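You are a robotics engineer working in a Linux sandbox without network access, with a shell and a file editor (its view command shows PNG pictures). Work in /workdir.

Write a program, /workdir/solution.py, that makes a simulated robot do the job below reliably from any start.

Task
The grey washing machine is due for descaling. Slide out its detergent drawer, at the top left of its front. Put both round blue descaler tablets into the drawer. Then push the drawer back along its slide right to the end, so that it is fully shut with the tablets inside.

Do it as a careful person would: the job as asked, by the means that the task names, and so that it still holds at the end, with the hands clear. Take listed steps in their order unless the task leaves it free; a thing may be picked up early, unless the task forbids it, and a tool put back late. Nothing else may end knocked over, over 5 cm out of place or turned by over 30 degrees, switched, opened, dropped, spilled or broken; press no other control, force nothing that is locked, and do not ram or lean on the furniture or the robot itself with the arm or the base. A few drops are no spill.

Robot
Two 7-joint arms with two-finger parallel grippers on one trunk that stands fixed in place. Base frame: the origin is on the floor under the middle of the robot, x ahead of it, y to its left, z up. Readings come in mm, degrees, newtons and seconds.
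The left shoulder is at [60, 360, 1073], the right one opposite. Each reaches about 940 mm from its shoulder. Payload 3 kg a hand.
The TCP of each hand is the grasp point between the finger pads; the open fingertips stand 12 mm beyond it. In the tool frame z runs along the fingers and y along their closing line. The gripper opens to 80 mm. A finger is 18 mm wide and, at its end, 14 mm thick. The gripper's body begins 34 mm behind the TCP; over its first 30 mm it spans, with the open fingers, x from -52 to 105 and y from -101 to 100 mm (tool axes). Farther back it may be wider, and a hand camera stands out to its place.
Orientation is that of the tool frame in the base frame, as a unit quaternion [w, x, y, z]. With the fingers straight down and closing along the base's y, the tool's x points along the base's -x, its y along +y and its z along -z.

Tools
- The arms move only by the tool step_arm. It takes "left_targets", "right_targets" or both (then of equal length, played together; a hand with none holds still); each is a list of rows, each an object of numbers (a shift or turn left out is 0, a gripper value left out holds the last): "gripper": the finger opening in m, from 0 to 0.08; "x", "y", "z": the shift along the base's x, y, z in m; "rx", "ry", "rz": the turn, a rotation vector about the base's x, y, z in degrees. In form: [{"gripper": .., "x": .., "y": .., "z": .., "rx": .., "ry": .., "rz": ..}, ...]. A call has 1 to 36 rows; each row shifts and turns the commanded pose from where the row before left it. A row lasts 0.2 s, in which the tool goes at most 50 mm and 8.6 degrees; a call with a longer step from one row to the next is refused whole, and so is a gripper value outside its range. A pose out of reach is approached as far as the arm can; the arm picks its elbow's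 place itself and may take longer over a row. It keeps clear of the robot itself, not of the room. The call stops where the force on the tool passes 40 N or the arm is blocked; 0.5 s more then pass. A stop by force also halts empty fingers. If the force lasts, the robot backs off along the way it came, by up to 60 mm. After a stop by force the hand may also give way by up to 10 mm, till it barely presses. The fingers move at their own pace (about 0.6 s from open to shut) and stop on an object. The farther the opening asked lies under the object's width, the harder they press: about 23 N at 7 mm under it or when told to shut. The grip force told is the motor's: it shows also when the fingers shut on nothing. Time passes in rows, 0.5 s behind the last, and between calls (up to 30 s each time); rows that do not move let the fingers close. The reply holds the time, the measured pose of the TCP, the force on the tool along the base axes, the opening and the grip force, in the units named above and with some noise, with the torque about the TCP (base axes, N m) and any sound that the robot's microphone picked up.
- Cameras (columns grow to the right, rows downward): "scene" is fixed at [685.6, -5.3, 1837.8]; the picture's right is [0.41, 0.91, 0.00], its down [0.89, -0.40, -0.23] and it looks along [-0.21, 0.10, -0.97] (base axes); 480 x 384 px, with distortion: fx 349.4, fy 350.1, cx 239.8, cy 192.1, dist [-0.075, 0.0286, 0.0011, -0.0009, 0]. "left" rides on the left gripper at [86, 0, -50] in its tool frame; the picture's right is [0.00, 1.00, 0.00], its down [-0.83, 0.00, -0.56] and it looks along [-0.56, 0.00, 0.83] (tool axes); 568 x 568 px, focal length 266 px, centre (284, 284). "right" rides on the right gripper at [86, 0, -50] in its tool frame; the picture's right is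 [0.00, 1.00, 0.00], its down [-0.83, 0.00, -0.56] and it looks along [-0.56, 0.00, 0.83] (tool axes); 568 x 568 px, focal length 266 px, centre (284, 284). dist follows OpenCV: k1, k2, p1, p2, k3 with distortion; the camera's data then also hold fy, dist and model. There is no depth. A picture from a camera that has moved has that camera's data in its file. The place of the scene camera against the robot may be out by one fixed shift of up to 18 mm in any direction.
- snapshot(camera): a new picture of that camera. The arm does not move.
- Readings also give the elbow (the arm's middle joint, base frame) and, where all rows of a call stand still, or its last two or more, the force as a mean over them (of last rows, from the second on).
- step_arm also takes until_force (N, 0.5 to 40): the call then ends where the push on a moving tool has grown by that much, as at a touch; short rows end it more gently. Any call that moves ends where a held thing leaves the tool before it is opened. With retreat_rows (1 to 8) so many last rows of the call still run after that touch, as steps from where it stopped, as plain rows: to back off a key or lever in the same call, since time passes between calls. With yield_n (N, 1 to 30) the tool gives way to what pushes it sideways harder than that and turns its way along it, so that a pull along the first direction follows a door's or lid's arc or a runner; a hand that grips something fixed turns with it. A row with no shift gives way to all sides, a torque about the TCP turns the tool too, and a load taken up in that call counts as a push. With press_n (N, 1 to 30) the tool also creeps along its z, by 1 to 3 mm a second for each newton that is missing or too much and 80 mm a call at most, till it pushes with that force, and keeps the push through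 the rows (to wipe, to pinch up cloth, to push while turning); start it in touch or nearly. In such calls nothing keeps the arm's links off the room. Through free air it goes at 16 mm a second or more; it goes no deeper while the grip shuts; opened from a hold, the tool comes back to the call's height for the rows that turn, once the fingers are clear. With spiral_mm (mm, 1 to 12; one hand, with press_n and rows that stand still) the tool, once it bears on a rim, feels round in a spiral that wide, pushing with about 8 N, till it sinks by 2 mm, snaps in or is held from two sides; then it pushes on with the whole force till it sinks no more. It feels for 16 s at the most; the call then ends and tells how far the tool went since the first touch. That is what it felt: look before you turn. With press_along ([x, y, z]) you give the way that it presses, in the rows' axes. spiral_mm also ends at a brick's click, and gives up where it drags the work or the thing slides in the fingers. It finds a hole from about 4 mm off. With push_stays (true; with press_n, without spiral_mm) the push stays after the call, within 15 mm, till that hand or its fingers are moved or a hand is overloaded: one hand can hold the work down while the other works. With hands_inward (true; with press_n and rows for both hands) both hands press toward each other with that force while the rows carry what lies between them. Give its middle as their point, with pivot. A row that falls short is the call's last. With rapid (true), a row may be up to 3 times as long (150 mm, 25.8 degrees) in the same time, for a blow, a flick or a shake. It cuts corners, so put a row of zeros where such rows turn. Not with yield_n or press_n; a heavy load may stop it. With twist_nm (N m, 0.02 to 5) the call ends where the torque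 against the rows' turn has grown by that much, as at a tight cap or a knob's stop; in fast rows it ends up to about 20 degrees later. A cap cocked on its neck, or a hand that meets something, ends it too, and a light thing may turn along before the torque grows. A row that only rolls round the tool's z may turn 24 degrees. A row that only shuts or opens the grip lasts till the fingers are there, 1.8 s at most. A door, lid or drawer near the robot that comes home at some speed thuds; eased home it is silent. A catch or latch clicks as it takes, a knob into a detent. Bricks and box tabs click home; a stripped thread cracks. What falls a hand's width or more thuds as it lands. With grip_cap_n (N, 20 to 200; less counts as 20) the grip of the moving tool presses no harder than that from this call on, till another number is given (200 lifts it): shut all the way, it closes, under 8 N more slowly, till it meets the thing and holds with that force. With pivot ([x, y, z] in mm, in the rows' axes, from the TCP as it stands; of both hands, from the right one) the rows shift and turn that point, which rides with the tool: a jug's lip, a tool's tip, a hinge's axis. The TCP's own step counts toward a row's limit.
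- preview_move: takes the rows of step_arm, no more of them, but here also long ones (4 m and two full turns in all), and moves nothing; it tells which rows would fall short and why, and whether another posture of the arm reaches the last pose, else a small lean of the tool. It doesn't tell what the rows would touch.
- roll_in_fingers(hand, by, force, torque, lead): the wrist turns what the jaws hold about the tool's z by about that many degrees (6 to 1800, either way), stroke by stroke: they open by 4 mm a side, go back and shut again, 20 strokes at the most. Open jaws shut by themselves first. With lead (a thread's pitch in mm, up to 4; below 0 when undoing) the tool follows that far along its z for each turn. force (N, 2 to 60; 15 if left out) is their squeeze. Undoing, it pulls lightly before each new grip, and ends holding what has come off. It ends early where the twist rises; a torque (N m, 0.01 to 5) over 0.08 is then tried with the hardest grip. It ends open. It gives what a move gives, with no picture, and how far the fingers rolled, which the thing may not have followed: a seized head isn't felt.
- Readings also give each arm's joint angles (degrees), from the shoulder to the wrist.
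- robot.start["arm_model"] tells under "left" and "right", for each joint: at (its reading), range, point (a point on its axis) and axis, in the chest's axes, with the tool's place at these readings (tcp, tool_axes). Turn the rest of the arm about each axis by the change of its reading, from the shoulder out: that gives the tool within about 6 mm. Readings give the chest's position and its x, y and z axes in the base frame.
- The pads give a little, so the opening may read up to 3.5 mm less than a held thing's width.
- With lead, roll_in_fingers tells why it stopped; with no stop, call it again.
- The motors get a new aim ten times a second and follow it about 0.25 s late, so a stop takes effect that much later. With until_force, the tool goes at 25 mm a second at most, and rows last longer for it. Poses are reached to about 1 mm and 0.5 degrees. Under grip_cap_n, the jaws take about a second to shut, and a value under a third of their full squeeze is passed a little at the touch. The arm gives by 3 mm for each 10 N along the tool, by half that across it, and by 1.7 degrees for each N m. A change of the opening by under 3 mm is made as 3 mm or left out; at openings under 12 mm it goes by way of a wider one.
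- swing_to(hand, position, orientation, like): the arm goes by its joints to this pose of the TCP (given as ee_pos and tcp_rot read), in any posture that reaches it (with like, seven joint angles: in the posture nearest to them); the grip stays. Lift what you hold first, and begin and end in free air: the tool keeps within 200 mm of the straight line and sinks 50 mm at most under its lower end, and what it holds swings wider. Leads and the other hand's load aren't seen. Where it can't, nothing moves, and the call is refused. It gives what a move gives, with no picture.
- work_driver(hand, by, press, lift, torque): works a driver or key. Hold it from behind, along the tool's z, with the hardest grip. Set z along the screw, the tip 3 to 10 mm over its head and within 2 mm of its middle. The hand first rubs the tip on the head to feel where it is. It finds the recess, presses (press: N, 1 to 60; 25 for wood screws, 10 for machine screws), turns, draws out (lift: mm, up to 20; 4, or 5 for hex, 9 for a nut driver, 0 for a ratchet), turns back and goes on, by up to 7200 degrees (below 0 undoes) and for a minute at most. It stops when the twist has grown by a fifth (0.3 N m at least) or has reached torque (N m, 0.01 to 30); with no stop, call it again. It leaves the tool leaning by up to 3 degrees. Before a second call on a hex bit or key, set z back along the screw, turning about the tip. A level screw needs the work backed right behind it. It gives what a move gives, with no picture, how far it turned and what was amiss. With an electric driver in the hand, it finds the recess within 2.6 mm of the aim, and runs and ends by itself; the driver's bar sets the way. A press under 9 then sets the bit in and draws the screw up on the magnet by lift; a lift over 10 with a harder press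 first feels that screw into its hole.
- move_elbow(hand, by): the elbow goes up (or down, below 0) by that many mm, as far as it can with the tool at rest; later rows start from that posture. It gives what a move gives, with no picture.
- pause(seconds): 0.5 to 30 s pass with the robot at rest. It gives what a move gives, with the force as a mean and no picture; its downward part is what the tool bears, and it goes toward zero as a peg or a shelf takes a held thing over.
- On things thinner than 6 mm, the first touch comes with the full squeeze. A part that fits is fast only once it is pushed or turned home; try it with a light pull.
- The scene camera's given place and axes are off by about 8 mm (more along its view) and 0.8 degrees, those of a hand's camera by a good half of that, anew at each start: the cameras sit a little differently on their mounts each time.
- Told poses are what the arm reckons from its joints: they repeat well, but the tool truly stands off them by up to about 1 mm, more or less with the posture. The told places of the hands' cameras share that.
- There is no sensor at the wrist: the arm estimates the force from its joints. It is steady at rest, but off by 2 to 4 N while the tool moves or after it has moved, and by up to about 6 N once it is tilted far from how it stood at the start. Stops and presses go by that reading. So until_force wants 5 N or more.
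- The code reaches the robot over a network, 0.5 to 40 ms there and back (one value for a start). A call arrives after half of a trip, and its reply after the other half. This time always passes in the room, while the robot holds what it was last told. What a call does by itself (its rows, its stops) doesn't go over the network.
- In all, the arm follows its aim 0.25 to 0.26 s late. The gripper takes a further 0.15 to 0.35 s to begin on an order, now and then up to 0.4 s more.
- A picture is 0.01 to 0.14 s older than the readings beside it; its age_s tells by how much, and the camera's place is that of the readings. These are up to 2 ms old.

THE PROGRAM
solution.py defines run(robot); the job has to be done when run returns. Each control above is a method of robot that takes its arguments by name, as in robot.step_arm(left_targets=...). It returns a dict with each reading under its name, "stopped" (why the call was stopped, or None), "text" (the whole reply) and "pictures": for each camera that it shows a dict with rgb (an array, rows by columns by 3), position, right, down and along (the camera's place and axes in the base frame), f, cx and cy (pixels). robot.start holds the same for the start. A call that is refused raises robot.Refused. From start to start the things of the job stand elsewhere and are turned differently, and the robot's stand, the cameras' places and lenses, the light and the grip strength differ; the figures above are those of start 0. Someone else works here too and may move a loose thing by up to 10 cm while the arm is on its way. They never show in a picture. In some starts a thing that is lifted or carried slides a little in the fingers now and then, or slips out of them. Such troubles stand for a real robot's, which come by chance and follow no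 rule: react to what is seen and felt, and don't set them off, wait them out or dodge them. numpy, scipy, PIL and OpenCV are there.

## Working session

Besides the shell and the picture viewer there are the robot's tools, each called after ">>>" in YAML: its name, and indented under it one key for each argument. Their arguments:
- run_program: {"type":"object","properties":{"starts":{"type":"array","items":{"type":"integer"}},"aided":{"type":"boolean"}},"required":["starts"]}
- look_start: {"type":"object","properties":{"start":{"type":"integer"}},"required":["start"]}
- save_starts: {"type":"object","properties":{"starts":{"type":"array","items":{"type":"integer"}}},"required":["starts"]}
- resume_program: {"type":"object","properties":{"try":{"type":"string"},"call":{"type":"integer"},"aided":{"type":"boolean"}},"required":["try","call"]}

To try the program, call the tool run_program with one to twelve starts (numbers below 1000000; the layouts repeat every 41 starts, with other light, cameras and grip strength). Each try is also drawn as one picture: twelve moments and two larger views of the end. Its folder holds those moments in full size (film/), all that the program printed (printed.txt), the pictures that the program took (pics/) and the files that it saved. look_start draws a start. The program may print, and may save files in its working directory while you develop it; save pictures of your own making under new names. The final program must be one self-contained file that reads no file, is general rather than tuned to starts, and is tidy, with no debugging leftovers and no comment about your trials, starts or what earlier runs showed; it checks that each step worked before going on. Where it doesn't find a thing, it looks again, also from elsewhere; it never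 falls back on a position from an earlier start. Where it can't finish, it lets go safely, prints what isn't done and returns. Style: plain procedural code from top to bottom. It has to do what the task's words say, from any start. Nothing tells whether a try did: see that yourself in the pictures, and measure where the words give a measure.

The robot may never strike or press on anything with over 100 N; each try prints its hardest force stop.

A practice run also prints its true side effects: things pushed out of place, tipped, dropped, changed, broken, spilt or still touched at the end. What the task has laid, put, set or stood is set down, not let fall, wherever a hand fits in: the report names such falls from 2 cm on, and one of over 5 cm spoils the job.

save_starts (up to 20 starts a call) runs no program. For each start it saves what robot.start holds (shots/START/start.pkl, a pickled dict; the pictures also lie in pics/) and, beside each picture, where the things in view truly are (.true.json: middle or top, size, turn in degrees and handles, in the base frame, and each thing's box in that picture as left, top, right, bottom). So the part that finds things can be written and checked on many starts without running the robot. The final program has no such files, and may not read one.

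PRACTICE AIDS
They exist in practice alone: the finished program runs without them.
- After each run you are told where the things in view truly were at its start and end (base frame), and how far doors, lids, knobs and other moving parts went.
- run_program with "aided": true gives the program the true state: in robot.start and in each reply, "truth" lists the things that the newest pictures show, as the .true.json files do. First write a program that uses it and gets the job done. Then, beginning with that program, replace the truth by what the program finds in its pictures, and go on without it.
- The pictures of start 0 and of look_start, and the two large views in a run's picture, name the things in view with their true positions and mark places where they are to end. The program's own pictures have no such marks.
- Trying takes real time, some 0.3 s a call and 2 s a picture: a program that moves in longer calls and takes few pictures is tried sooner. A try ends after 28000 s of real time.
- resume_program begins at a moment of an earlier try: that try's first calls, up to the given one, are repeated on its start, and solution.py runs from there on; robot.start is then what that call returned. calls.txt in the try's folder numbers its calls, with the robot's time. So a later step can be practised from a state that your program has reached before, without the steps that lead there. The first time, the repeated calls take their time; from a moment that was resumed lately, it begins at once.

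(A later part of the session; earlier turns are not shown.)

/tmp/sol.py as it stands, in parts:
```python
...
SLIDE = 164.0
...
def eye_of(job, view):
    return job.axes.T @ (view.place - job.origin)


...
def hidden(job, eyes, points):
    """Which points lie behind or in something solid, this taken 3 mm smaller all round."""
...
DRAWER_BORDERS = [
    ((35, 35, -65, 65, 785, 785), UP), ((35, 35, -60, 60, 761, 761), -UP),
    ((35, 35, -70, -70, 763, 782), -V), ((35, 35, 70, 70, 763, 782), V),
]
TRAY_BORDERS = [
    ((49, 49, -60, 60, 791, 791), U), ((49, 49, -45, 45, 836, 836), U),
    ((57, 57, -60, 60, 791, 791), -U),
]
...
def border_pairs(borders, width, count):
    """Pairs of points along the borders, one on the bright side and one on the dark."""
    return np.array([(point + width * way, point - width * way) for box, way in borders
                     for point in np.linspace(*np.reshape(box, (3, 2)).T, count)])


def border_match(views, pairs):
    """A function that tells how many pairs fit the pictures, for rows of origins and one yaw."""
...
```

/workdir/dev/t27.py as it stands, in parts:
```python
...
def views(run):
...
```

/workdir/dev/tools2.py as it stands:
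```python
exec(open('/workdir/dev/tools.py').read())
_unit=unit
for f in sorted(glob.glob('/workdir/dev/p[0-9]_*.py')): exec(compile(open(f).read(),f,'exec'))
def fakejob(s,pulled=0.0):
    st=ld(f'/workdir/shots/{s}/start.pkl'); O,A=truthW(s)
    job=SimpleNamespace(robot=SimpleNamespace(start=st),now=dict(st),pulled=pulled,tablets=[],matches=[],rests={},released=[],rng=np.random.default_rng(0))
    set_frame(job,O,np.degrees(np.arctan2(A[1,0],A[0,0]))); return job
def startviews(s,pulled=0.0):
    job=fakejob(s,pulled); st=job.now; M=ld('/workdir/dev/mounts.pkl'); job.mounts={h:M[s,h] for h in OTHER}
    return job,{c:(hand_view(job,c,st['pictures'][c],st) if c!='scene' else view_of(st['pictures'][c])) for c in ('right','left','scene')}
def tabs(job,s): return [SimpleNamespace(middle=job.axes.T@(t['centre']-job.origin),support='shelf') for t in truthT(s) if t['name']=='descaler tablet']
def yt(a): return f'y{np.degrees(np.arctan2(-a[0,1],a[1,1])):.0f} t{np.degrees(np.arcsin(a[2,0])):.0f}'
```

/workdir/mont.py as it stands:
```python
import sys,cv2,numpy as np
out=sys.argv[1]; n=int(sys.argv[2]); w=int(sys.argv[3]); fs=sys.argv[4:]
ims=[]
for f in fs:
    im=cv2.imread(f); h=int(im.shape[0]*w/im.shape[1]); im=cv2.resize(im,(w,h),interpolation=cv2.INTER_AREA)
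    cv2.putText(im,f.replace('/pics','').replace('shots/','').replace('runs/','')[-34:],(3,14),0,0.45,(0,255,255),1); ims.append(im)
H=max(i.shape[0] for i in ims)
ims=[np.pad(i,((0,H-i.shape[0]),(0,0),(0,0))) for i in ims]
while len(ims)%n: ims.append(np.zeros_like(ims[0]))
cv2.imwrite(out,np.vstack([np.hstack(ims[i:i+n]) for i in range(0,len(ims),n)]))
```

```bash
cd /workdir; cat dev/p5_job.py
```

```text
# ---------------------------------------------------------------- moving

TOUCH_FORCE, HOME_FORCE = 8.0, 30.0
OPEN_PULL, OPEN_ENOUGH, FELT_DOUBT = 160.0, 145.0, 25.0
DRAG_PRESS, SLID_PIXELS = 2.5, 2.2
AWKWARD = 180.0


def command(job, control, **arguments):
    """Call one of the robot's controls and keep its readings; tell why it stopped short, if so."""
    job.now = {**job.now, **getattr(job.robot, control)(**arguments)}
    return job.now["stopped"]


def where(job, hand):
    """TCP and tool axes in the machine's frame."""
    tcp, tool = tool_pose(job.now, hand)
    return job.axes.T @ (tcp - job.origin), job.axes.T @ tool


def glide(job, hand, place, axes, stride=20.0, **options):
    """Move a tool straight to a pose, by about stride in each row; tell whether it got there."""
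    tcp, tool = where(job, hand)
    shift, spin = job.axes @ (place - tcp), job.axes @ np.degrees(turn_between(tool, axes))
    count = int(max(np.linalg.norm(shift) / stride, np.linalg.norm(spin) / 6)) + 1
    row = dict(zip(("x", "y", "z", "rx", "ry", "rz"), (np.append(shift / 1000, spin) / count).tolist()))
    for first in range(0, count, 36):
        if command(job, "step_arm", **{f"{hand}_targets": [row] * min(36, count - first)}, **options):
            return False
    return True


def shift_by(job, hand, shift, **options):
    tcp, tool = where(job, hand)
    return glide(job, hand, tcp + shift, tool, **options)


def set_fingers(job, hand, opening):
    command(job, "step_arm", **{f"{hand}_targets": [{"gripper": opening / 1000}]})


def holds(job, hand, width):
    return (width - 6 < job.now[f"{hand}_finger_gap"] < width + 4
            and job.now[f"{hand}_grip_force"] > 8)


def holds_tablet(job, hand):
    return holds(job, hand, 2 * TABLET_RADIUS)


def swing(job, hand, first, last):
    """Swing an arm between postures, by halves if that is far or refused; tell if it got there."""
    degrees = np.abs(last - first).max()
    if degrees < 38:
        (tcp,), (tool,), _, _ = forward(job.arms[hand], last)
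        x, y, z, w = Rotation.from_matrix(job.axes @ tool).as_quat().tolist()
        try:
            return not command(job, "swing_to", hand=hand, orientation=[w, x, y, z],
                               position=(job.axes @ tcp + job.origin).tolist(), like=last.tolist())
        except job.robot.Refused:
            if degrees < 6:
                return glide(job, hand, tcp, tool, stride=5, until_force=TOUCH_FORCE)
    middle = (first + last) / 2
    return swing(job, hand, first, middle) and swing(job, hand, middle, last)


def travel(job, hand, goals, costs):
    """Bring an arm to one of the postures; tell to which, or None."""
    for _ in range(3):
        path, number = route(job, hand, goals, costs)
        if path is not None and all(swing(job, hand, *leg) for leg in zip(path, path[1:])):
            return number
    return None


def park(job, hand):
    at_rest = np.abs(posture_of(job, hand) - job.rests[hand]).max() < 12
    return at_rest or travel(job, hand, [job.rests[hand]], [0]) is not None


def by_either(planner, job, *arguments):
    return [plan for hand in OTHER for plan in planner(job, hand, *arguments)]


def take_up(job, plans):
    """Park one arm and bring the other to the entry of a good plan; return that plan, or None."""
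    if not plans:
        return None
    hand = min(plans, key=lambda plan: plan.cost).hand
    plans = [plan for plan in plans if plan.hand == hand]
    if not park(job, OTHER[hand]):
        return None
    opening = plans[0].course["entry"].opening
    if abs(job.now[f"{hand}_finger_gap"] - opening) > 3:
        set_fingers(job, hand, opening)
    number = travel(job, hand, [plan.posture for plan in plans], [plan.cost for plan in plans])
    return None if number is None else plans[number]


def go(job, plan, name, shift=0.0, **options):
    """Move to a stop of a plan; tell whether the tool got there."""
    goal = plan.course[name]
    return glide(job, plan.hand, goal.places[plan.number] + shift, goal.axes[plan.number], **options)


def take_view(job, hand):
    command(job, "snapshot", camera=hand)
    return hand_view(job, hand, job.now["pictures"][hand], job.now)


def look(job, hand):
    """Take a picture and bring the machine's frame and the tablets' places up to date."""
    view = take_view(job, hand)
    refine_frame(job, view)
    note_tablets(job, view)
    return view


def look_at(job, target):
    """Take a picture of a place with whichever hand gets there best; None if neither does."""
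    plan = take_up(job, by_either(look_plans, job, target))
    return plan and look(job, plan.hand)


# ---------------------------------------------------------------- the steps of the job

def find_machine(job):
    """Find the machine and the tablets, looking again from further back if need be."""
    pictures = job.robot.start["pictures"]
    job.mounts = {hand: mount_error(pictures[hand], job.now, hand) for hand in OTHER}
    views = [hand_view(job, hand, pictures[hand], job.now) for hand in OTHER]
    found = machine_in(view_of(pictures["scene"]), views)
    for _ in range(3):
        if not found:
            rows = [{"x": -0.01, "ry": -3.0}] * 4
            command(job, "step_arm", left_targets=rows, right_targets=rows, until_force=TOUCH_FORCE)
            views = [take_view(job, hand) for hand in OTHER]
            command(job, "snapshot", camera="scene")
            found = machine_in(view_of(job.now["pictures"]["scene"]), views)
    if not found:
        raise Unfinished("the washing machine was not found")
    set_frame(job, *found)
    job.matches = [border_match(views, border_pairs(BORDERS + DRAWER_BORDERS, 2.5, 6))]
    for view in views:
        note_tablets(job, view)
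    job.rests = {hand: rest_posture(job, hand) for hand in OTHER}


def check_drawer(job, hand, doubt):
    """Correct how far the drawer is taken to stand out, where a picture tells otherwise."""
    seen = drawer_in(job, take_view(job, hand), doubt)
    if seen is not None and abs(seen - job.pulled) > 6:
        job.pulled = seen if seen > 6 else 0.0


def pull_handle(job):
    """Draw the drawer out by its handle, as far as an arm can follow it."""
    for pull in (OPEN_PULL, 110, 85, 70, 58):
        plans = by_either(handle_plans, job, pull)
        if plans:
            break
    plan = take_up(job, plans)
    if not plan:
        return
    hand, doubt = plan.hand, SLIDE
    look(job, hand)
    if go(job, plan, "entry") and go(job, plan, "grip", until_force=TOUCH_FORCE):
        set_fingers(job, hand, 0)
        if holds(job, hand, HANDLE_THICKNESS):
            before = where(job, hand)[0]
            go(job, plan, "drawn", stride=8)
            if holds(job, hand, HANDLE_THICKNESS):
                job.pulled += (before - where(job, hand)[0])[0]
                doubt = FELT_DOUBT
        set_fingers(job, hand, HANDLE_OPENING)
    shift_by(job, hand, -45 * where(job, hand)[1][:, 2])
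    check_drawer(job, hand, doubt)


def slide_drawer(job, goals):
    """Slide the open drawer with the fingertips to the first of the goals that is in reach.

    At its shut end it is pressed home. Tells whether it then stood firm in that place.
    """
    for goal in goals:
        plans = by_either(slide_plans, job, goal)
        if plans:
            break
    plan = take_up(job, plans)
    if not plan:
        return False
    hand, way = plan.hand, U * np.sign(job.pulled - goal)
    touching = plan.course["slid"].places[plan.number] + SHORT_OF_TOUCH * way
    firm = False
    if go(job, plan, "entry") and go(job, plan, "before", until_force=TOUCH_FORCE):
        if go(job, plan, "slid", (SHORT_OF_TOUCH if goal else -8) * way, stride=8) and not goal:
            firm = not go(job, plan, "slid", 34 * way, stride=1.25, until_force=HOME_FORCE)
        pulled = goal + (touching - where(job, hand)[0])[0]
        job.pulled = min(pulled, job.pulled) if way[0] > 0 else max(pulled, job.pulled)
        firm = firm and job.pulled < 4
        job.pulled = 0.0 if firm else max(job.pulled, 1.0)
        shift_by(job, hand, -16 * way)
    shift_by(job, hand, -45 * where(job, hand)[1][:, 2])
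    check_drawer(job, hand, FELT_DOUBT)
    return firm and job.pulled == 0


def open_drawer(job):
    for _ in range(6):
        if job.pulled < 50:
            pull_handle(job)
        elif job.pulled < OPEN_ENOUGH:
            slide_drawer(job, [OPEN_PULL - 2])
    if job.pulled < OPEN_ENOUGH:
        raise Unfinished("the drawer could not be slid out")


def shut_drawer(job):
    for _ in range(6):
        if slide_drawer(job, [goal for goal in (0, 50, 75, 100) if not goal or goal < job.pulled - 20]):
            return
    raise Unfinished("the drawer could not be pushed home")


def without(job, tablet):
    return [other for other in job.tablets if other is not tablet]


def hover_over(job, plan, tablet):
    """Hover over a tablet and look at it again; return it as it is seen now.

    If it is gone, or lies where the plan no longer fits, the hand goes back and None is returned.
    """
    touch = plan.course["touch"]
    if go(job, plan, "entry") and go(job, plan, "hover", stride=10):
        job.tablets = without(job, tablet)
        look(job, plan.hand)
        for seen in job.tablets:
            shift = seen.middle - tablet.middle
            gap = hand_gaps(altered(job, tablets=without(job, seen)), touch.places[[plan.number]] + shift,
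                            touch.axes[[plan.number]], touch.opening, touch.spared)[0]
            if np.linalg.norm(shift) < 12 and gap > 4:
                return seen
    go(job, plan, "entry", stride=10)
    return None


def drag(job, plan, tablet):
    seen = hover_over(job, plan, tablet)
    if seen:
        shift = seen.middle - tablet.middle - DRAG_PRESS * UP
        if go(job, plan, "touch", shift, stride=3, until_force=2 * TOUCH_FORCE):
            go(job, plan, "drawn", shift, stride=5, until_force=2 * TOUCH_FORCE)
        shift_by(job, plan.hand, 30 * UP, stride=10)
        job.tablets = without(job, seen)
        look(job, plan.hand)


def pick_up(job, plan, tablet):
    """Grip a tablet and lift it; tell whether it is in the fingers."""
    seen = hover_over(job, plan, tablet)
    if not seen:
        return False
    shift = seen.middle - tablet.middle
    job.tablets = without(job, seen)
    if go(job, plan, "touch", shift, stride=4, until_force=TOUCH_FORCE):
        set_fingers(job, plan.hand, 0)
        if holds_tablet(job, plan.hand):
            go(job, plan, "lifted", shift, stride=6)
        if holds_tablet(job, plan.hand):
            return True
        set_fingers(job, plan.hand, PICK_OPENING)
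    go(job, plan, "hover", stride=10)
    look(job, plan.hand)
    go(job, plan, "entry", stride=10)
    return False


def set_down(job, hand):
    """Lower a tablet that is still held onto what lies under it, open the fingers and rise again."""
    if holds_tablet(job, hand):
        place, axes = where(job, hand)
        shift_by(job, hand, -170 * UP, stride=5, until_force=TOUCH_FORCE)
        set_fingers(job, hand, RELEASE_OPENING)
        glide(job, hand, place, axes)


def seat_of(job, hand):
    """The picture row in which a hand's camera shows the tablet that it holds; NaN if none."""
    view = take_view(job, hand)
    tcp, tool = tool_pose(job.now, hand)
    column, row = project(view, tcp + 9 * tool[:, 2]).astype(int)
    rows = [np.nonzero(spot)[0].mean() for spot in blue_spots(view) if spot[row, column]]
    return np.median(rows) if rows else np.nan


def carry(job, plan, tablet):
    """Bring a tablet to the plan's end and let it go there; then look where it lies.

    One that has slid in the fingers is not taken over the drawer: it is laid on the machine's top.
    """
    hand, low = plan.hand, plan.course["low"].places[plan.number]
    into_drawer = low[0] < FURNITURE["machine"][0]

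    def bring(*names):
        return all(go(job, plan, name, stride=16) and holds_tablet(job, hand) for name in names)

    def slid():
        return into_drawer and abs(seat_of(job, hand) - seat) > SLID_PIXELS

    if not pick_up(job, plan, tablet):
        return
    seat = seat_of(job, hand) if into_drawer else None
    if bring("clear", "turned", "out", "down", "over") and not slid() and bring("above"):
        if bring("near"):
            go(job, plan, "low", -2 * UP, stride=4.5, until_force=TOUCH_FORCE)
        if holds_tablet(job, hand) and where(job, hand)[0][2] < low[2] + 12:
            if into_drawer:
                job.released.append(low)
            set_fingers(job, hand, RELEASE_OPENING)
        go(job, plan, "above")
        go(job, plan, "over" if holds_tablet(job, hand) else "sight")
    set_down(job, hand)
    look(job, hand)


def advance(job, tablet):
    """Bring a tablet into the drawer or, where that is awkward, nearer to it or into the open.

    Tells whether a way was found.
    """
    scene = altered(job, tablets=without(job, tablet))
    picks = grasps(scene, tablet)
    step, plans = carry, by_either(carry_plans, scene, tablet, picks, releases(scene))
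    at_hand = tablet.support == "machine" and tablet.middle[0] < 120
    if not at_hand and not any(plan.cost < AWKWARD for plan in plans):
        plans = by_either(carry_plans, scene, tablet, picks, None) or plans
    if tablet.support in OPEN_GROUND and not any(plan.cost < AWKWARD for plan in plans):
        drags = by_either(drag_plans, scene, tablet) if tablet.middle[0] > 225 or not plans else []
        step, plans = (drag, drags) if drags else (step, plans)
    plan = take_up(job, plans)
    if plan:
        step(job, plan, tablet)
    return bool(plan)


def search(job):
    """Look over the places where a tablet may lie until both are known."""
    targets = [(210, -440, 966), (100, -340, 868), (100, -80, 868), (140, -640, 844)]
    targets.insert(0 if len(job.released) > len(job.tablets) else 3, (100 - job.pulled, 0, 740))
    for target in targets:
        if len(job.tablets) < TABLETS:
            look_at(job, np.array(target, float))


def load_tablets(job):
    for _ in range(20):
        if all(tablet.support == "tray" for tablet in job.tablets):
            search(job)
        loose = [tablet for tablet in job.tablets if tablet.support != "tray"]
        if not loose and max(len(job.tablets), len(job.released)) >= TABLETS:
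            return
        for tablet in sorted(loose, key=lambda tablet: tablet.middle[0]):
            if advance(job, tablet):
                break
    raise Unfinished("a tablet could not be found or reached")


def run(robot):
    job = SimpleNamespace(robot=robot, now=dict(robot.start), rng=np.random.default_rng(0),
                          pulled=0.0, tablets=[], released=[], rests={})
    steps = [("find the washing machine", find_machine), ("slide out the drawer", open_drawer),
             ("put both tablets in", load_tablets), ("shut the drawer", shut_drawer)]
    try:
        while steps:
            steps[0][1](job)
            steps.pop(0)
        print("Both tablets are in the drawer and it is shut.")
    except (Unfinished, robot.Refused) as trouble:
        print(f"Stopped: {trouble}. Not done: {', '.join(name for name, _ in steps)}.")
    for hand in job.rests:
        set_down(job, hand)
        park(job, hand)
```

```bash
cd /workdir; ls runs | tail -12; cat dev/dbg.py; cut -c1-200 runs/029_start196/trace.txt | head -150; cat runs/029_start196/printed.txt | tail -20
```

```text
023_start131
023_start143
023_start158
024_start158
025_start158
026_start158
027_start158
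028_start158
029_start103
029_start158
029_start175
029_start196


import pickle, time, traceback
np.set_printoptions(precision=1, suppress=True, linewidth=170)
LOG = []; TAG = ['']; TRACE = []
def trace(*a): TRACE.append(' '.join(map(str, a)))
def _wrap(name, show):
    f = globals()[name]
    def g(*a, **k):
        t0 = time.time(); r = f(*a, **k)
        m = show(r, *a, **k)
        if m is not None: trace(f'  [{name} {time.time()-t0:.1f}s] {m}')
        return r
    globals()[name] = g
_command = command
def command(job, control, **a):
    try: r = _command(job, control, **a)
    except job.robot.Refused as e:
        trace('REFUSED', control, e); raise
    hand = a.get('hand') or a.get('camera') or ('left' if 'left_targets' in a else 'right')
    rec = {k: v for k, v in job.now.items() if k not in ('pictures', 'truth', 'arm_model')}
    rec.update(control=control, hand=hand, tag=TAG[0], pulled=job.pulled, args={k: v for k, v in a.items() if 'targets' not in k})
    if hasattr(job, 'origin'): rec.update(origin=job.origin, yaw=job.yaw)
    LOG.append(rec)
    if control != 'snapshot' and hasattr(job, 'arms'):
        q = posture_of(job, hand); p, R = where(job, hand)
        ag = arm_gaps(job, hand, q, posture_of(job, OTHER[hand]))[0]
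        extra = f" dq{np.abs(q - a['like']).max():.0f}" if 'like' in a else ''
        snd = [l for l in job.now['text'].splitlines() if 'sound' in l or 'heard' in l]
        trace(f"{len(LOG)} {control[:5]} {hand[0]} {TAG[0]} {p} F{job.axes.T @ job.now[hand + '_contact_force']} g{job.now[hand + '_finger_gap']:.1f}/{job.now[hand + '_grip_force']:.0f} arm{ag:.0f} j{joint_room(job.arms[hand], q):.0f}{extra} {r or ''} {' '.join(snd)}")
    TAG[0] = ''
    return r
_go = go
def go(job, plan, name, *a, **k):
    TAG[0] = name
    return _go(job, plan, name, *a, **k)
def _yt(a): return f'y{np.degrees(np.arctan2(-a[0,1],a[1,1])):.0f} t{np.degrees(np.arcsin(a[2,0])):.0f} l{np.degrees(np.arcsin(a[2,1])):.0f}'
def _pl(r, job, hand, *a):
    if not r: return f'{hand} none'
    p = r[0]; last = list(p.course.values())[-1]
    return f"{hand} {len(r)} cost {p.cost:.0f} {_yt(p.course['entry'].axes[p.number])} > {_yt(last.axes[p.number])} {last.places[p.number]}"
for n in ('handle_plans', 'slide_plans', 'carry_plans', 'drag_plans', 'look_plans'): _wrap(n, _pl)
_wrap('route', lambda r, job, hand, *a: f'{hand} ' + ('NONE' if r[0] is None else f'{len(r[0])-1} legs, goal {r[1]} {r[0][-1].round()}'))
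_wrap('note_tablets', lambda r, job, v: f'frame {job.origin[:2]} {job.yaw:.2f} ' + ' '.join(f'{t.support}{t.middle[:2]}{t.fit:.2f}' for t in job.tablets))
_wrap('drawer_in', lambda r, job, v, d: f'seen {r} believed {job.pulled:.1f}')
_wrap('seat_of', lambda r, job, hand: f'{r:.1f}')
def _tu(r, job, plans):
    if r: return f'from actual posture: {rehearse(altered(job, tablets=[]), r.hand, r.course, np.array([r.number]), posture_of(job, r.hand)[None])[0]:.0f} planned {rehearse(altered(job, tablets=[]), r.hand, r.course, np.array([r.number]), r.posture[None])[0]:.0f}'
_wrap('take_up', _tu)
_run = run
def run(robot):
    try: _run(robot)
    finally:
        pickle.dump(LOG, open('log.pkl', 'wb')); open('trace.txt', 'w').write('\n'.join(TRACE) + '\n')
        for l in TRACE:
            if 'NONE' in l or ('stopped' in l or 'heard' in l) and 'as much as' not in l: print(l[:40], l[75:].split('):')[-1][:45], l[l.find('heard'):] if 'heard' in l else '')
        print([l[l.find(']'):] for l in TRACE if 'note_tablets' in l][-1:], [l.split()[-1] for l in TRACE if 'seat_of' in l])
  [note_tablets 0.1s] frame [463.8 432.5] -0.50 shelf[ 183.5 -417.2]0.96
  [note_tablets 0.0s] frame [463.8 432.5] -0.50 shelf[ 186.9 -413.2]0.96 shelf[ 185.8 -521.8]0.94
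  [route 0.3s] left 1 legs, goal 0 [ -3. -54.   1. 128.  12.  67. -20.]
  [route 0.2s] right 1 legs, goal 0 [ -3. -38. -17. 149.  -8.  81.  -1.]
  [handle_plans 0.6s] left none
  [handle_plans 0.5s] right none
  [handle_plans 0.5s] left none
  [handle_plans 0.5s] right none
  [handle_plans 0.5s] left none
  [handle_plans 0.5s] right none
  [handle_plans 0.4s] left none
  [handle_plans 0.5s] right 4 cost 84 y-90 t12 l69 > y-90 t12 l69 [-105.1  -49.9  791.6]
  [route 0.1s] left 1 legs, goal 0 [ -3. -54.   1. 128.  12.  67. -20.]
REFUSED swing_to it found no way there; nothing moved
1 swing l  [ -33.6  -47.2 1327.3] F[ 0.6 -0.5 -1.3] g79.9/0 arm102 j48 dq0  
2 swing l  [ -66.4  -93.3 1412.2] F[ 0.2  0.  -0.1] g79.9/0 arm65 j45 dq1  
3 step_ r  [  75.5 -406.9 1179.3] F[ 0.4  0.3 -0.5] g40.0/0 arm140 j61  
  [route 0.5s] right 3 legs, goal 0 [  73.   65.  -10.   70. -126.   33. -107.]
4 swing r  [  86.1 -334.1 1132.5] F[-0.2  0.3  1.5] g40.0/0 arm104 j56 dq1  
5 swing r  [  68.  -230.  1099.7] F[-1.3 -0.5  2.8] g40.0/0 arm74 j53 dq0  
6 swing r  [  74.7 -170.8 1071.2] F[-0.7 -1.6  3.8] g40.0/0 arm135 j51 dq0  
7 swing r  [  51.8 -109.4 1031.4] F[-1.1 -2.1  3.3] g40.0/0 arm102 j49 dq0  
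8 swing r  [  2.5 -56.6 976.8] F[-0.7 -3.3  3.3] g40.0/0 arm57 j47 dq0  
9 swing r  [-59.9 -25.2 908.1] F[ 0.5 -5.4  2.1] g40.0/0 arm56 j45 dq0  
10 swing r  [-35.  -50.  791.8] F[ 0.  -3.2  2.4] g40.0/0 arm81 j34 dq1  
  [take_up 44.0s] from actual posture: 47 planned 47
  [note_tablets 0.0s] frame [461.  430.7] 0.29 shelf[ 186.9 -413.2]0.96 shelf[ 185.8 -521.8]0.94
12 step_ r entry [-35.2 -50.  791. ] F[-0.5 -3.4  3.5] g40.0/0 arm82 j34  
13 step_ r grip [ -1.4 -23.1 779.1] F[-1.8 -3.8  2.9] g40.0/0 arm36 j23  
14 step_ r  [ -1.5 -23.1 778.5] F[-2.2 -3.1  3.1] g10.1/31 arm36 j23  
15 step_ r drawn [-71.8 -23.  778.7] F[ 1.3 -4.4  2. ] g10.1/32 arm49 j31  
16 step_ r  [-71.8 -22.3 779.3] F[-1.1 -4.1  2. ] g40.0/0 arm50 j31  
17 step_ r  [-105.   -49.1  791.7] F[-1.1 -3.5  1.2] g40.0/0 arm28 j39  
  [drawer_in 0.0s] seen 49.3001232514266 believed 70.3
  [handle_plans 0.7s] left none
  [handle_plans 0.8s] right none
  [handle_plans 0.9s] left none
  [handle_plans 1.0s] right none
  [handle_plans 0.6s] left none
  [handle_plans 0.8s] right 8 cost 96 y-90 t7 l78 > y-90 t7 l78 [-122.   -54.1  786.1]
  [route 0.1s] right 1 legs, goal 0 [  82.   63.  -13.   79. -126.   45. -105.]
19 swing r  [-86.1 -54.  786.4] F[-0.4 -3.2  2.3] g40.0/0 arm35 j36 dq0  
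  [take_up 7.8s] from actual posture: 69 planned 69
  [note_tablets 0.0s] frame [460.8 430.6] 0.33 shelf[ 186.9 -413.2]0.96 shelf[ 185.8 -521.8]0.94
21 step_ r entry [-86.1 -54.1 785.2] F[-1.1 -3.5  3.6] g40.0/0 arm34 j36  
22 step_ r grip [-51.9 -27.8 778.6] F[-2.3 -5.2  2. ] g40.0/0 arm35 j29  
23 step_ r  [-51.7 -27.8 775.1] F[-2.2 -2.9 -4.2] g9.4/31 arm33 j28  
24 step_ r drawn [-86.1 -27.6 775.1] F[  0.9  -3.5 -15.9] g9.4/31 arm24 j30  
25 step_ r  [-84.9 -27.5 775.6] F[-1.4 -3.   3.3] g40.3/0 arm23 j30  
26 step_ r  [-122.   -53.3  789.4] F[-1.2 -2.7  2.4] g40.3/0 arm16 j38  
  [drawer_in 0.0s] seen None believed 83.7
  [slide_plans 0.6s] left 1 cost 110 y3 t1 l7 > y3 t1 l7 [-81.3   5.5 874.8]
  [slide_plans 0.5s] right 2 cost 97 y176 t-3 l-29 > y176 t-3 l-29 [-81.9 -48.8 877.4]
28 step_ r  [-121.7  -53.4  789.4] F[-1.  -3.1  2.7] g0.0/22 arm16 j38  
  [route 0.5s] right 3 legs, goal 0 [  40.   63.   32.   66.  -18.   33. -113.]
29 swing r  [  18.    -8.3 1146.9] F[-0.8 -5.2  2.7] g0.0/22 arm85 j35 dq1  
30 swing r  [  29.9  -30.4 1028.8] F[-2.  -3.2  4.4] g0.0/22 arm69 j37 dq1  
31 swing r  [  6.7 -43.2 942.1] F[-0.4 -2.2  1. ] g0.0/22 arm93 j38 dq0  
32 swing r  [-34.6 -40.3 897.2] F[ 0.3 -1.8  0.9] g0.0/23 arm108 j40 dq0  
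33 swing r  [-66.2 -27.9 901.6] F[ 1.5 -2.7 -1.2] g0.0/22 arm108 j41 dq0  
34 swing r  [ -7.6 -49.2 876.8] F[-0.8 -2.2  1.3] g0.0/22 arm87 j36 dq1  
  [take_up 25.7s] from actual posture: 75 planned 75
35 step_ r entry [ -7.5 -48.7 877.8] F[-0.9 -2.1  0.8] g0.0/22 arm89 j36  
36 step_ r before [ -8.  -26.6 838.2] F[-0.1 -2.6  0.6] g0.0/22 arm51 j24  
37 step_ r slid [-97.6 -27.7 838.6] F[ 2.4 -3.9  0. ] g0.0/21 arm82 j38  
38 step_ r  [-83.5 -27.6 837.5] F[-1.4 -2.3 -0.9] g0.0/23 arm74 j36  
39 step_ r  [-82.3 -48.6 877.2] F[-0.4 -2.1 -0.6] g0.0/22 arm103 j44  
  [drawer_in 0.0s] seen None believed 157.2
  [carry_plans 11.8s] left 8 cost 133 y-52 t2 l0 > y-7 t13 l1 [-58.3  15.1 768. ]
  [carry_plans 0.4s] right none
  [route 0.1s] right 2 legs, goal 0 [ -3. -38. -17. 149.  -8.  81.  -1.]
41 swing r  [  57.1 -237.8  986.4] F[-0.  -0.5  0.6] g0.0/22 arm142 j67 dq1  
42 swing r  [ 111.3 -502.1 1103.5] F[-1.2  0.8  0.5] g0.0/22 arm161 j60 dq0  
43 swing r  [  40.3 -781.7 1114.2] F[ 1.8 -0.2 -0.3] g0.0/22 arm205 j42 dq1  
44 swing r  [-125.4 -901.5 1080.2] F[ 0.7 -0.1 -1. ] g0.0/22 arm134 j25 dq1  
45 step_ l  [ -65.   -90.3 1412.5] F[-1.  -0.8 -0.1] g50.0/0 arm65 j45  
  [route 0.1s] left 2 legs, goal 0 [ 21.  37.  26.  77. -16.  72.  -4.]
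46 swing l  [  50.7 -224.  1414.6] F[-0.6  0.2  0.1] g50.0/0 arm37 j68 dq0  
47 swing l  [ 126.3 -400.3 1359.2] F[ 0.3  0.3 -0.2] g50.0/0 arm79 j54 dq4  
48 swing l  [ 143.6 -528.7 1015. ] F[-0.7  0.9  0.2] g50.0/0 arm125 j47 dq1  
  [take_up 54.7s] from actual posture: 42 planned 42
49 step_ l entry [ 144.2 -527.1 1015.3] F[-0.6  0.2 -0.1] g50.0/0 arm124 j48  
50 step_ l hover [ 186.3 -522.4 1002.2] F[-0.7  0.4  1.1] g50.0/0 arm83 j36  
  [note_tablets 0.1s] frame [460.9 431.1] 0.30 shelf[ 180.7 -523.5]0.95 shelf[ 186.9 -413.2]0.96
52 step_ l touch [ 181.2 -523.6  973.6] F[ 0.8 -0.7  2.1] g50.0/0 arm87 j40  
53 step_ l  [ 181.1 -523.6  973.6] F[ 1.  -0.7  2.2] g30.6/31 arm87 j40  
54 step_ l lifted [ 180.8 -524.1 1001.9] F[-0.1 -0.9 -0.6] g30.6/31 arm90 j39  
  [seat_of 0.8s] 408.1
56 step_ l clear [ 185.7 -518.8 1014.4] F[-0.6 -0.5 -0.4] g30.6/31 arm82 j37  
57 step_ l turned [ 186.3 -519.3 1028.8] F[ 0.3  0.6 -0.6] g30.6/31 arm61 j20  
58 step_ l out [  98.5 -449.6 1028.3] F[1.  0.1 0.9] g30.2/30 arm121 j65  
59 step_ l down [  96.2 -430.6  915.1] F[ 0.2  0.4 -0.3] g29.9/28 arm79 j57  
60 step_ l over [ 72.1 -22.8 915. ] F[ 1.1 -0.1  0.4] g29.9/28 arm91 j25  
  [seat_of 1.1s] 384.3
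62 step_ l  [ 72.8 -21.7 888.9] F[0.9 1.5 0. ] g29.9/28 arm77 j25 stopped in row 8 (left hand): the force on the tool changed by as much as was asked; the commanded pose now lies on the row's line, as
63 step_ l  [ 72.8 -21.8 889.3] F[ 0.8  1.5 -0.5] g40.0/0 arm77 j25  
64 step_ l  [ 71.5 -23.7 915.4] F[ 0.4  0.6 -1.5] g40.0/0 arm93 j25  
  [note_tablets 0.0s] frame [460.2 430.3] 0.44 machine[ 75.1 -20.4]0.95 shelf[ 186.9 -413.2]0.96
  [carry_plans 7.8s] left 8 cost 120 y-5 t-2 l0 > y0 t7 l-0 [-62.9  16.7 764. ]
  [carry_plans 0.7s] right none
66 step_ l  [ 72.5 -22.8 915.5] F[ 0.   0.2 -0.9] g49.7/0 arm92 j25  
  [route 0.1s] left 1 legs, goal 0 [ -5.  -5.  -4. 142.   0.  40. -14.]
67 swing l  [ 64.9   5.1 961.9] F[ 0.5 -0.5  0.3] g49.7/0 arm96 j32 dq2  
  [take_up 22.8s] from actual posture: 70 planned 70
68 step_ l entry [ 64.9   5.5 961.6] F[ 0.8 -0.6  0.6] g49.7/0 arm96 j32  
69 step_ l hover [ 73.9 -20.4 943.8] F[-0.2  0.4  0.6] g49.7/0 arm99 j32  
  [note_tablets 0.0s] frame [460.2 430.3] 0.44 machine[ 76.1 -20.4]0.98 shelf[ 186.9 -413.2]0.96
71 step_ l touch [ 75.4 -20.6 878.7] F[0.2 0.4 2. ] g49.7/0 arm54 j31  
72 step_ l  [ 75.4 -20.6 878.7] F[0.4 0.4 2.1] g30.2/31 arm54 j31  
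73 step_ l lifted [ 75.3 -20.5 907.1] F[-0.4  0.4 -0.8] g30.2/31 arm71 j31  
  [seat_of 0.9s] 407.2
75 step_ l clear [ 63.6 -88.1 913.6] F[-0.4  1.1  0.5] g30.2/31 arm84 j29  
76 step_ l turned [ 63.6 -87.  915.5] F[-0.4  0.5  1.1] g30.2/32 arm71 j34  
77 step_ l out [ 79.1 -86.8 915.3] F[-1.6  0.2  1.8] g30.2/31 arm62 j38  
78 step_ l down [ 79.6 -75.1 899.9] F[-0.8 -0.7  1. ] g30.2/31 arm47 j38  
79 step_ l over [ 74.2   4.3 900.4] F[-0.  -0.6  0.4] g30.2/31 arm51 j38  
  [seat_of 0.7s] 407.8
81 step_ l above [-61.7  17.2 900.8] F[ 0.3 -0.1  1.2] g30.2/31 arm79 j14  
82 step_ l near [-62.6  16.8 782.8] F[0.1 0.3 2. ] g30.2/31 arm47 j15  
83 step_ l low [-63.5  16.6 761.7] F[-0.8  1.   1.9] g30.2/30 arm37 j16  
84 step_ l  [-63.5  16.7 761.5] F[-0.7  1.3  1.8] g40.0/0 arm37 j16  
85 step_ l above [-63.2  17.  900.4] F[0.  0.8 0.3] g40.0/0 arm80 j14  
86 step_ l sight [  6.3  10.2 900.4] F[-2.4 -0.7  1.5] g40.0/0 arm90 j26  
  [note_tablets 0.0s] frame [460.2 430. ] 0.43 tray[-63.2  17.1]0.96 shelf[ 186.9 -413.2]0.96
  [carry_plans 8.8s] left 8 cost 157 y-59 t7 l0 > y8 t17 l-1 [-68.9 -17.6 770. ]
  [carry_plans 0.4s] right none
88 step_ l  [  6.2  10.4 900.3] F[-2.1 -0.8  1.1] g50.0/0 arm90 j26  
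  [route 0.2s] left 2 legs, goal 0 [ 41.  18.  -4.  99.  -1.  69. -20.]
89 swing l  [  33.2 -425.6 1063.9] F[ 0.3 -1.2  1.2] g50.0/0 arm156 j55 dq2  
90 swing l  [  93.1 -443.2 1029.9] F[0.1 0.9 0.5] g50.0/0 arm129 j69 dq1  
  [take_up 29.6s] from actual posture: 54 planned 54
91 step_ l entry [  91.6 -444.8 1029.9] F[0.8 1.7 0.4] g50.0/0 arm130 j69  
92 step_ l hover [ 187.6 -414.7 1006.3] F[-0.7  0.1  0.2] g50.0/0 arm56 j53  
  [note_tablets 0.2s] frame [460.  430.5] 0.43 shelf[ 184.  -414.4]0.95 tray[-63.2  17.1]0.96
94 step_ l touch [ 184.2 -413.7  974. ] F[0.6 0.8 1.7] g50.0/0 arm55 j57  
95 step_ l  [ 184.4 -413.9  974.1] F[0.5 0.9 1.5] g30.2/31 arm55 j57  
96 step_ l lifted [ 184.6 -416.2 1001.7] F[ 0.   0.4 -0.7] g30.2/31 arm59 j54  
  [seat_of 0.8s] 408.3
98 step_ l clear [ 186.2 -468.7 1013.7] F[0.  0.8 0.3] g30.2/31 arm70 j42  
99 step_ l turned [ 186.3 -468.6 1012.1] F[0.  0.9 0.7] g30.2/31 arm69 j42  
100 step_ l out [  91.3 -450.7 1012.9] F[1.2 0.1 0.7] g30.2/30 arm112 j63  
101 step_ l down [  85.6 -333.7  897.7] F[-0.  -0.2  1. ] g30.2/31 arm63 j45  
102 step_ l over [ 70.1 -27.8 897.7] F[ 0.2 -1.3  0.4] g30.2/31 arm70 j29  
  [seat_of 0.8s] 406.4
104 step_ l above [-69.1 -18.3 896.8] F[0.3 0.5 1.7] g30.2/31 arm76 j18  
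105 step_ l near [-69.1 -16.9 787.6] F[-0.  -0.8  2.3] g30.2/31 arm33 j19  
106 step_ l low [-69. -17. 769.] F[ 0.4 -0.4  2.1] g30.2/31 arm23 j20  
107 step_ l  [-69.  -17.  769.1] F[ 0.4 -0.4  2.4] g40.3/0 arm23 j20  
108 step_ l above [-69.3 -18.1 897.4] F[ 0.3 -0.1  0.3] g40.3/0 arm77 j19  
109 step_ l sight [  0.9 -22.1 896.9] F[-1.   0.1  1. ] g40.3/0 arm92 j24  
    ~~~~~~~~~~~^^^^^
  File "solution.py", line 1147, in shut_drawer
    if slide_drawer(job, [goal for goal in (0, 50, 75, 100) if not goal or goal < job.pulled - 20]):
       ~~~~~~~~~~~~^^^^^^^^^^^^^^^^^^^^^^^^^^^^^^^^^^^^^^^^^^^^^^^^^^^^^^^^^^^^^^^^^^^^^^^^^^^^^^^^
  File "solution.py", line 1131, in slide_drawer
    check_drawer(job, hand, FELT_DOUBT)
    ~~~~~~~~~~~~^^^^^^^^^^^^^^^^^^^^^^^
  File "solution.py", line 1078, in check_drawer
    seen = drawer_in(job, take_view(job, hand), doubt)
  File "solution.py", line 1320, in g
    t0 = time.time(); r = f(*a, **k)
                          ~^^^^^^^^^
  File "solution.py", line 564, in drawer_in
    scores = border_match([view], pairs)(job.origin - np.outer(pulls, job.axes @ U), job.yaw)
  File "solution.py", line 517, in match
    values = sample(image, project(view, points))
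  File "solution.py", line 303, in sample
    values = cv2.remap(image, rows, None, cv2.INTER_LINEAR, borderValue=np.nan)
cv2.error: OpenCV(4.12.0) /io/opencv/modules/imgproc/src/imgwarp.cpp:1703: error: (-215:Assertion failed) !_map1.empty() in function 'remap'
```

```bash
cd /workdir; ls runs/029_start196 runs/029_start196/pics | head -80; cat dev/t27.py; sed -n '150,200p' runs/029_start196/trace.txt | cut -c1-200
```

```text
runs/029_start196:
calls.txt
film
film.png
log.pkl
pics
printed.txt
solution.py
trace.txt

runs/029_start196/pics:
000_left.json
000_left.png
000_right.json
000_right.png
000_scene.json
000_scene.png
015_right.json
015_right.png
024_right.json
024_right.png
026_right.json
026_right.png
035_right.json
035_right.png
051_right.json
051_right.png
065_left.json
065_left.png
070_left.json
070_left.png
078_left.json
078_left.png
082_left.json
082_left.png
088_left.json
088_left.png
093_left.json
093_left.png
100_left.json
100_left.png
108_left.json
108_left.png
116_left.json
116_left.png
120_left.json
120_left.png
127_left.json
127_left.png
135_left.json
135_left.png
152_right.json
152_right.png
exec(open('dev/tools2.py').read())
import sys
np.set_printoptions(precision=1,suppress=True,linewidth=200)
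def readings(pic,hand,gap):
    cam=np.column_stack([pic[k] for k in('right','down','along')]); loc=np.array([[0,1,0],[-0.83,0,-0.56],[-0.56,0,0.83]]).T
    R=Rotation.from_matrix(cam@np.linalg.inv(loc)); x,y,z,w=R.as_quat()
    return {hand+'_tcp_rot':[w,x,y,z],hand+'_ee_pos':pic['position']-R.as_matrix()@CAMERA,hand+'_finger_gap':gap}
def views(run):
    L=ld(run+'/log.pkl'); s=int(run.split('start')[1]); job=fakejob(s%41)
    job.mounts={}
    for h in OTHER:
        pic=ldpic(f'{run}/pics/000_{h}.png'); job.mounts[h]=mount_error(pic,readings(pic,h,80.2),h)
    snaps=[(i,r) for i,r in enumerate(L) if r['control']=='snapshot']; files=[f for f in sorted(glob.glob(run+'/pics/*.png')) if '/000_' not in f]
    for (i,r),f in zip(snaps,files):
        job.now={**job.now,**r}; set_frame(job,r['origin'],r['yaw']); job.pulled=r['pulled']
        yield job,hand_view(job,r['hand'],ldpic(f),r),f,L[i-1]
if __name__=='__main__' and sys.argv[1:]:
  for run in sys.argv[1:]:
    for job,view,f,prev in views(run):
        if prev['tag']=='' and prev['control']=='step_arm' and prev[prev['hand']+'_finger_gap']<45:
            pairs = border_pairs(DRAWER_BORDERS + TRAY_BORDERS, 1.5, 12)
            keep=~hidden(job, eye_of(job, view), pairs[:, 0] - job.pulled * U); pairs=pairs[keep]
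            pulls = np.arange(-4.0, SLIDE + 5)
            sc = border_match([view], pairs)(job.origin - np.outer(pulls, job.axes @ U), job.yaw)
            rival = sc[np.abs(pulls - pulls[sc.argmax()]) > 8].max()
            print(f[5:],f'believed {job.pulled:.0f} pairs {keep.sum()} best {pulls[sc.argmax()]} {sc.max():.1f} rival {rival:.1f} at belief {sc[np.abs(pulls-job.pulled)<4].max():.1f}',eye_of(job,view))
109 step_ l sight [  0.9 -22.1 896.9] F[-1.   0.1  1. ] g40.3/0 arm92 j24  
  [note_tablets 0.0s] frame [460.1 430.5] 0.43 tray[-77.5 -20.1]0.96 tray[-62.4  16.5]0.95
  [slide_plans 0.4s] left none
  [slide_plans 0.4s] right 1 cost 69 y171 t12 l-23 > y171 t12 l-23 [ -8.5 -40.8 861.4]
  [route 0.1s] left 1 legs, goal 0 [ -3. -54.   1. 128.  12.  67. -20.]
111 swing l  [  51.6  -47.7 1155.9] F[-0.6 -1.5  0.4] g40.3/0 arm78 j35 dq0  
REFUSED swing_to it found no way there; nothing moved
112 swing l  [  13.9  -60.7 1293.9] F[ 0.1 -0.9 -0.3] g40.3/0 arm90 j40 dq1  
113 swing l  [ -64.4  -90.1 1411.8] F[ 1.  -0.3 -1. ] g40.3/0 arm67 j44 dq1  
  [route 0.2s] right 2 legs, goal 0 [ 55.  51.  23.  84. -53.  31. -61.]
114 swing r  [  39.  -593.  1060.5] F[-0.8 -0.5  2.3] g0.0/22 arm213 j46 dq1  
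115 swing r  [  30.1 -287.8  979. ] F[ 1.3 -0.4  2.3] g0.0/22 arm179 j68 dq0  
116 swing r  [-166.3  -41.5  861.1] F[ 0.5 -1.5  0.6] g0.0/22 arm34 j48 dq0  
  [take_up 24.0s] from actual posture: 55 planned 55
117 step_ r entry [-165.1  -40.9  862.1] F[ 0.2 -1.   1.2] g0.0/22 arm39 j48  
118 step_ r before [-152.9  -24.6  821.2] F[-1.4 -2.2  1.1] g0.0/22 arm49 j40  
119 step_ r slid [  8.7 -25.8 821. ] F[-2.1 -0.2 -0.2] g0.0/22 arm52 j17  
120 step_ r slid [ 22.9 -22.3 820.2] F[-3.9  0.9  0. ] g0.0/22 arm42 j4 stopped in row 23 (right hand): the force on the tool changed by as much as was asked; the commanded pose now lies on the row's 
121 step_ r  [  8.3 -23.2 819.1] F[-0.  -0.8  1.1] g0.0/22 arm51 j14  
122 step_ r  [ -4.4 -38.1 859.7] F[ 0.7 -2.  -0.7] g0.0/22 arm91 j30  
```

```bash
cd /workdir; export OMP_NUM_THREADS=1 OPENBLAS_NUM_THREADS=1; python dev/mont.py /tmp/m.png 3 520 runs/029_start196/pics/{015,024,026,035,051,152}_right.png; cat > /tmp/t.py <<'E'
import sys; sys.argv=sys.argv[:1]
exec(open('dev/t27.py').read())
for job,view,f,prev in views('runs/029_start196'):
    if 'right' in f:
        pairs0 = border_pairs(DRAWER_BORDERS + TRAY_BORDERS, 1.5, 12)
        keep=~hidden(job, eye_of(job, view), pairs0[:, 0] - job.pulled * U); pairs=pairs0[keep]
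        print(f, job.pulled, keep.reshape(-1,12).sum(1), eye_of(job,view))
        if keep.any():
            pulls = np.arange(-4.0, SLIDE + 5)
            sc = border_match([view], pairs)(job.origin - np.outer(pulls, job.axes @ U), job.yaw)
            print(np.round(sc[34:124:2]))
E
python /tmp/t.py
```

```text
runs/029_start196/pics/015_right.png 0.0 [12 12 12 12  0  0  0] [-122.9  -12.3  830.2]
[ 13.   5.  -5. -15. -20. -30. -12.  -5.   3.   7.  12.  10.   6.   3.  10.  13.  18.  15.  11.   6.  -3.  -5.  -2.   1.   1.  -1.  -2.  -4.  -1.   1.   1.   4.   4.  -4.  -3.   2.   2.  -1.  -1.
   1.   2.   1.  -1.   0.  -1.]
runs/029_start196/pics/024_right.png 70.3001232514266 [12 12 12 12  0 12  0] [-193.3  -10.8  830. ]
[ -2.  -1.   2.   5.  12.  21.  25.  28.  29.  28.  27.  24.  18.  13.   8.   4.   2.   1.   2.   4.   8.   9.   8.  10.  11.   6.   0.  -6.  -6.  -0.   7.  10.   9.  10.  13.  16.  10.  -1.  -8.
 -13. -14. -13. -11.  -7.  -1.]
runs/029_start196/pics/026_right.png 49.3001232514266 [12 12 12 12  0 12  0] [-178.4  -15.4  811.1]
[ 13.  12.  11.  10.  10.  10.   9.   7.   4.   3.   2.   3.   4.   5.   6.   4.   3.   4.   9.  13.  15.  14.  12.   9.   7.   5.   1.  -3.  -1.   8.  12.   7.   3.   2.   4.   3.  -1. -10. -18.
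 -19. -20. -16. -11.  -7.  -1.]
runs/029_start196/pics/035_right.png 83.69956654420892 [12 12 12 12  0 12  0] [-214.3  -14.3  814. ]
[-1. -1. -1. -0.  1.  4.  7.  9. 11. 12. 14. 16. 19. 21. 20. 18. 16. 15. 15. 14. 14. 13. 11.  9.  6.  3.  1. -2. -3. -2. -0.  2.  8. 13. 15. 16. 15. 12.  8.  5.  0. -4. -6.  5. 11.]
runs/029_start196/pics/051_right.png 157.17107588336398 [ 0  0  0  0 12 12 12] [  3.9 -82.6 920.2]
[-2. -2. -2. -2. -2. -2. -2. -3. -2. -1.  0.  1.  4.  3. -3. -3. -0. -0. -1. -1. -0. -0.  1.  1.  1.  1.  1.  1.  1.  2.  4.  4.  0. -1.  1. -1. -2. -2. -1. -1.  0.  0.  6. 10.  1.]
runs/029_start196/pics/152_right.png 0.0 [0 0 0 0 0 0 0] [ 62.8 -79.9 924.9]
python3.13: can't open file '/workdir/dev/mont.py': [Errno 2] No such file or directory
```

View /tmp/m.png

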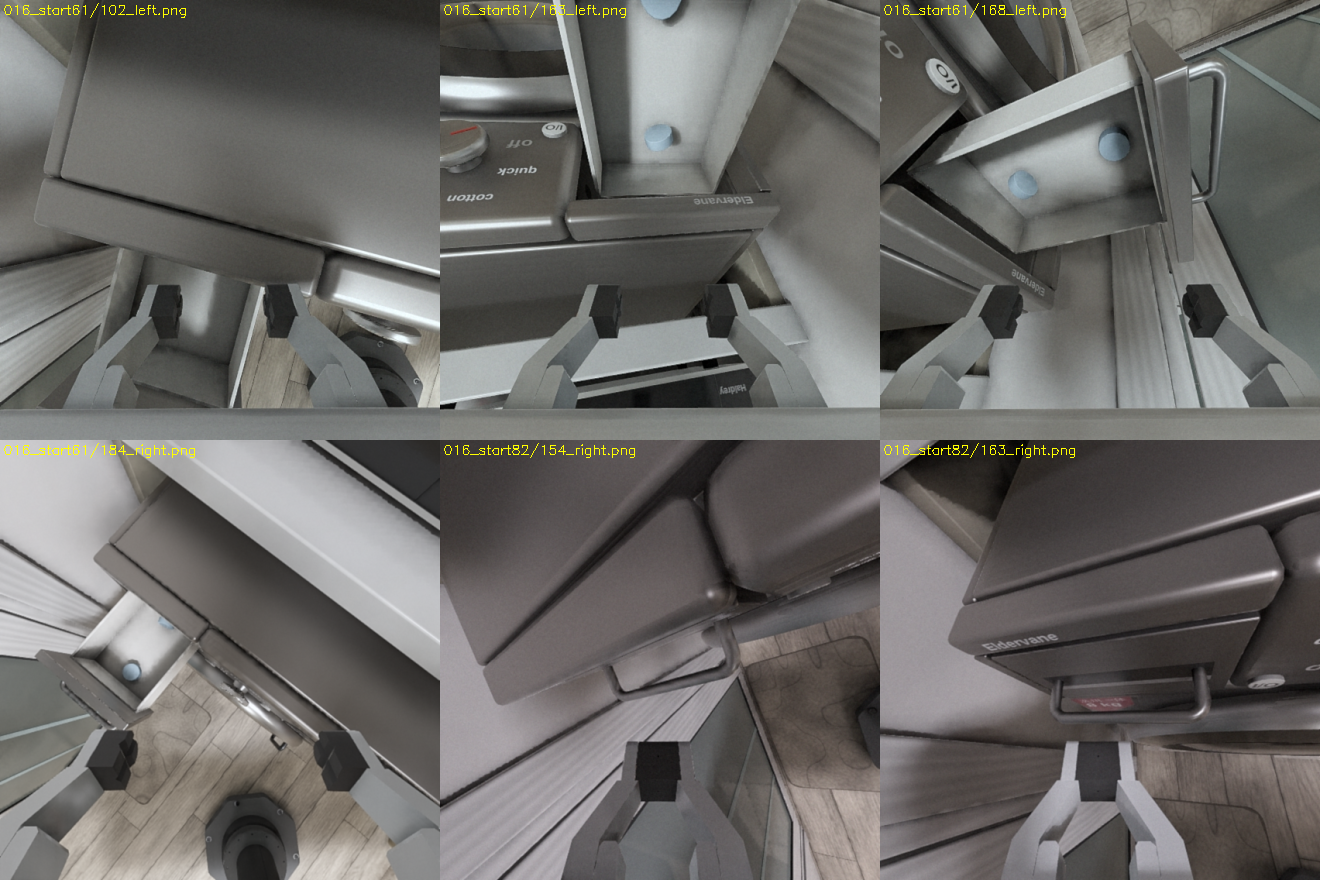

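```bash
cd /workdir; find . -name mont.py; python $(find . -name mont.py | head -1) /tmp/m196.png 3 520 runs/029_start196/pics/{015,024,026,035,051,152}_right.png
```

```text
./mont.py
```

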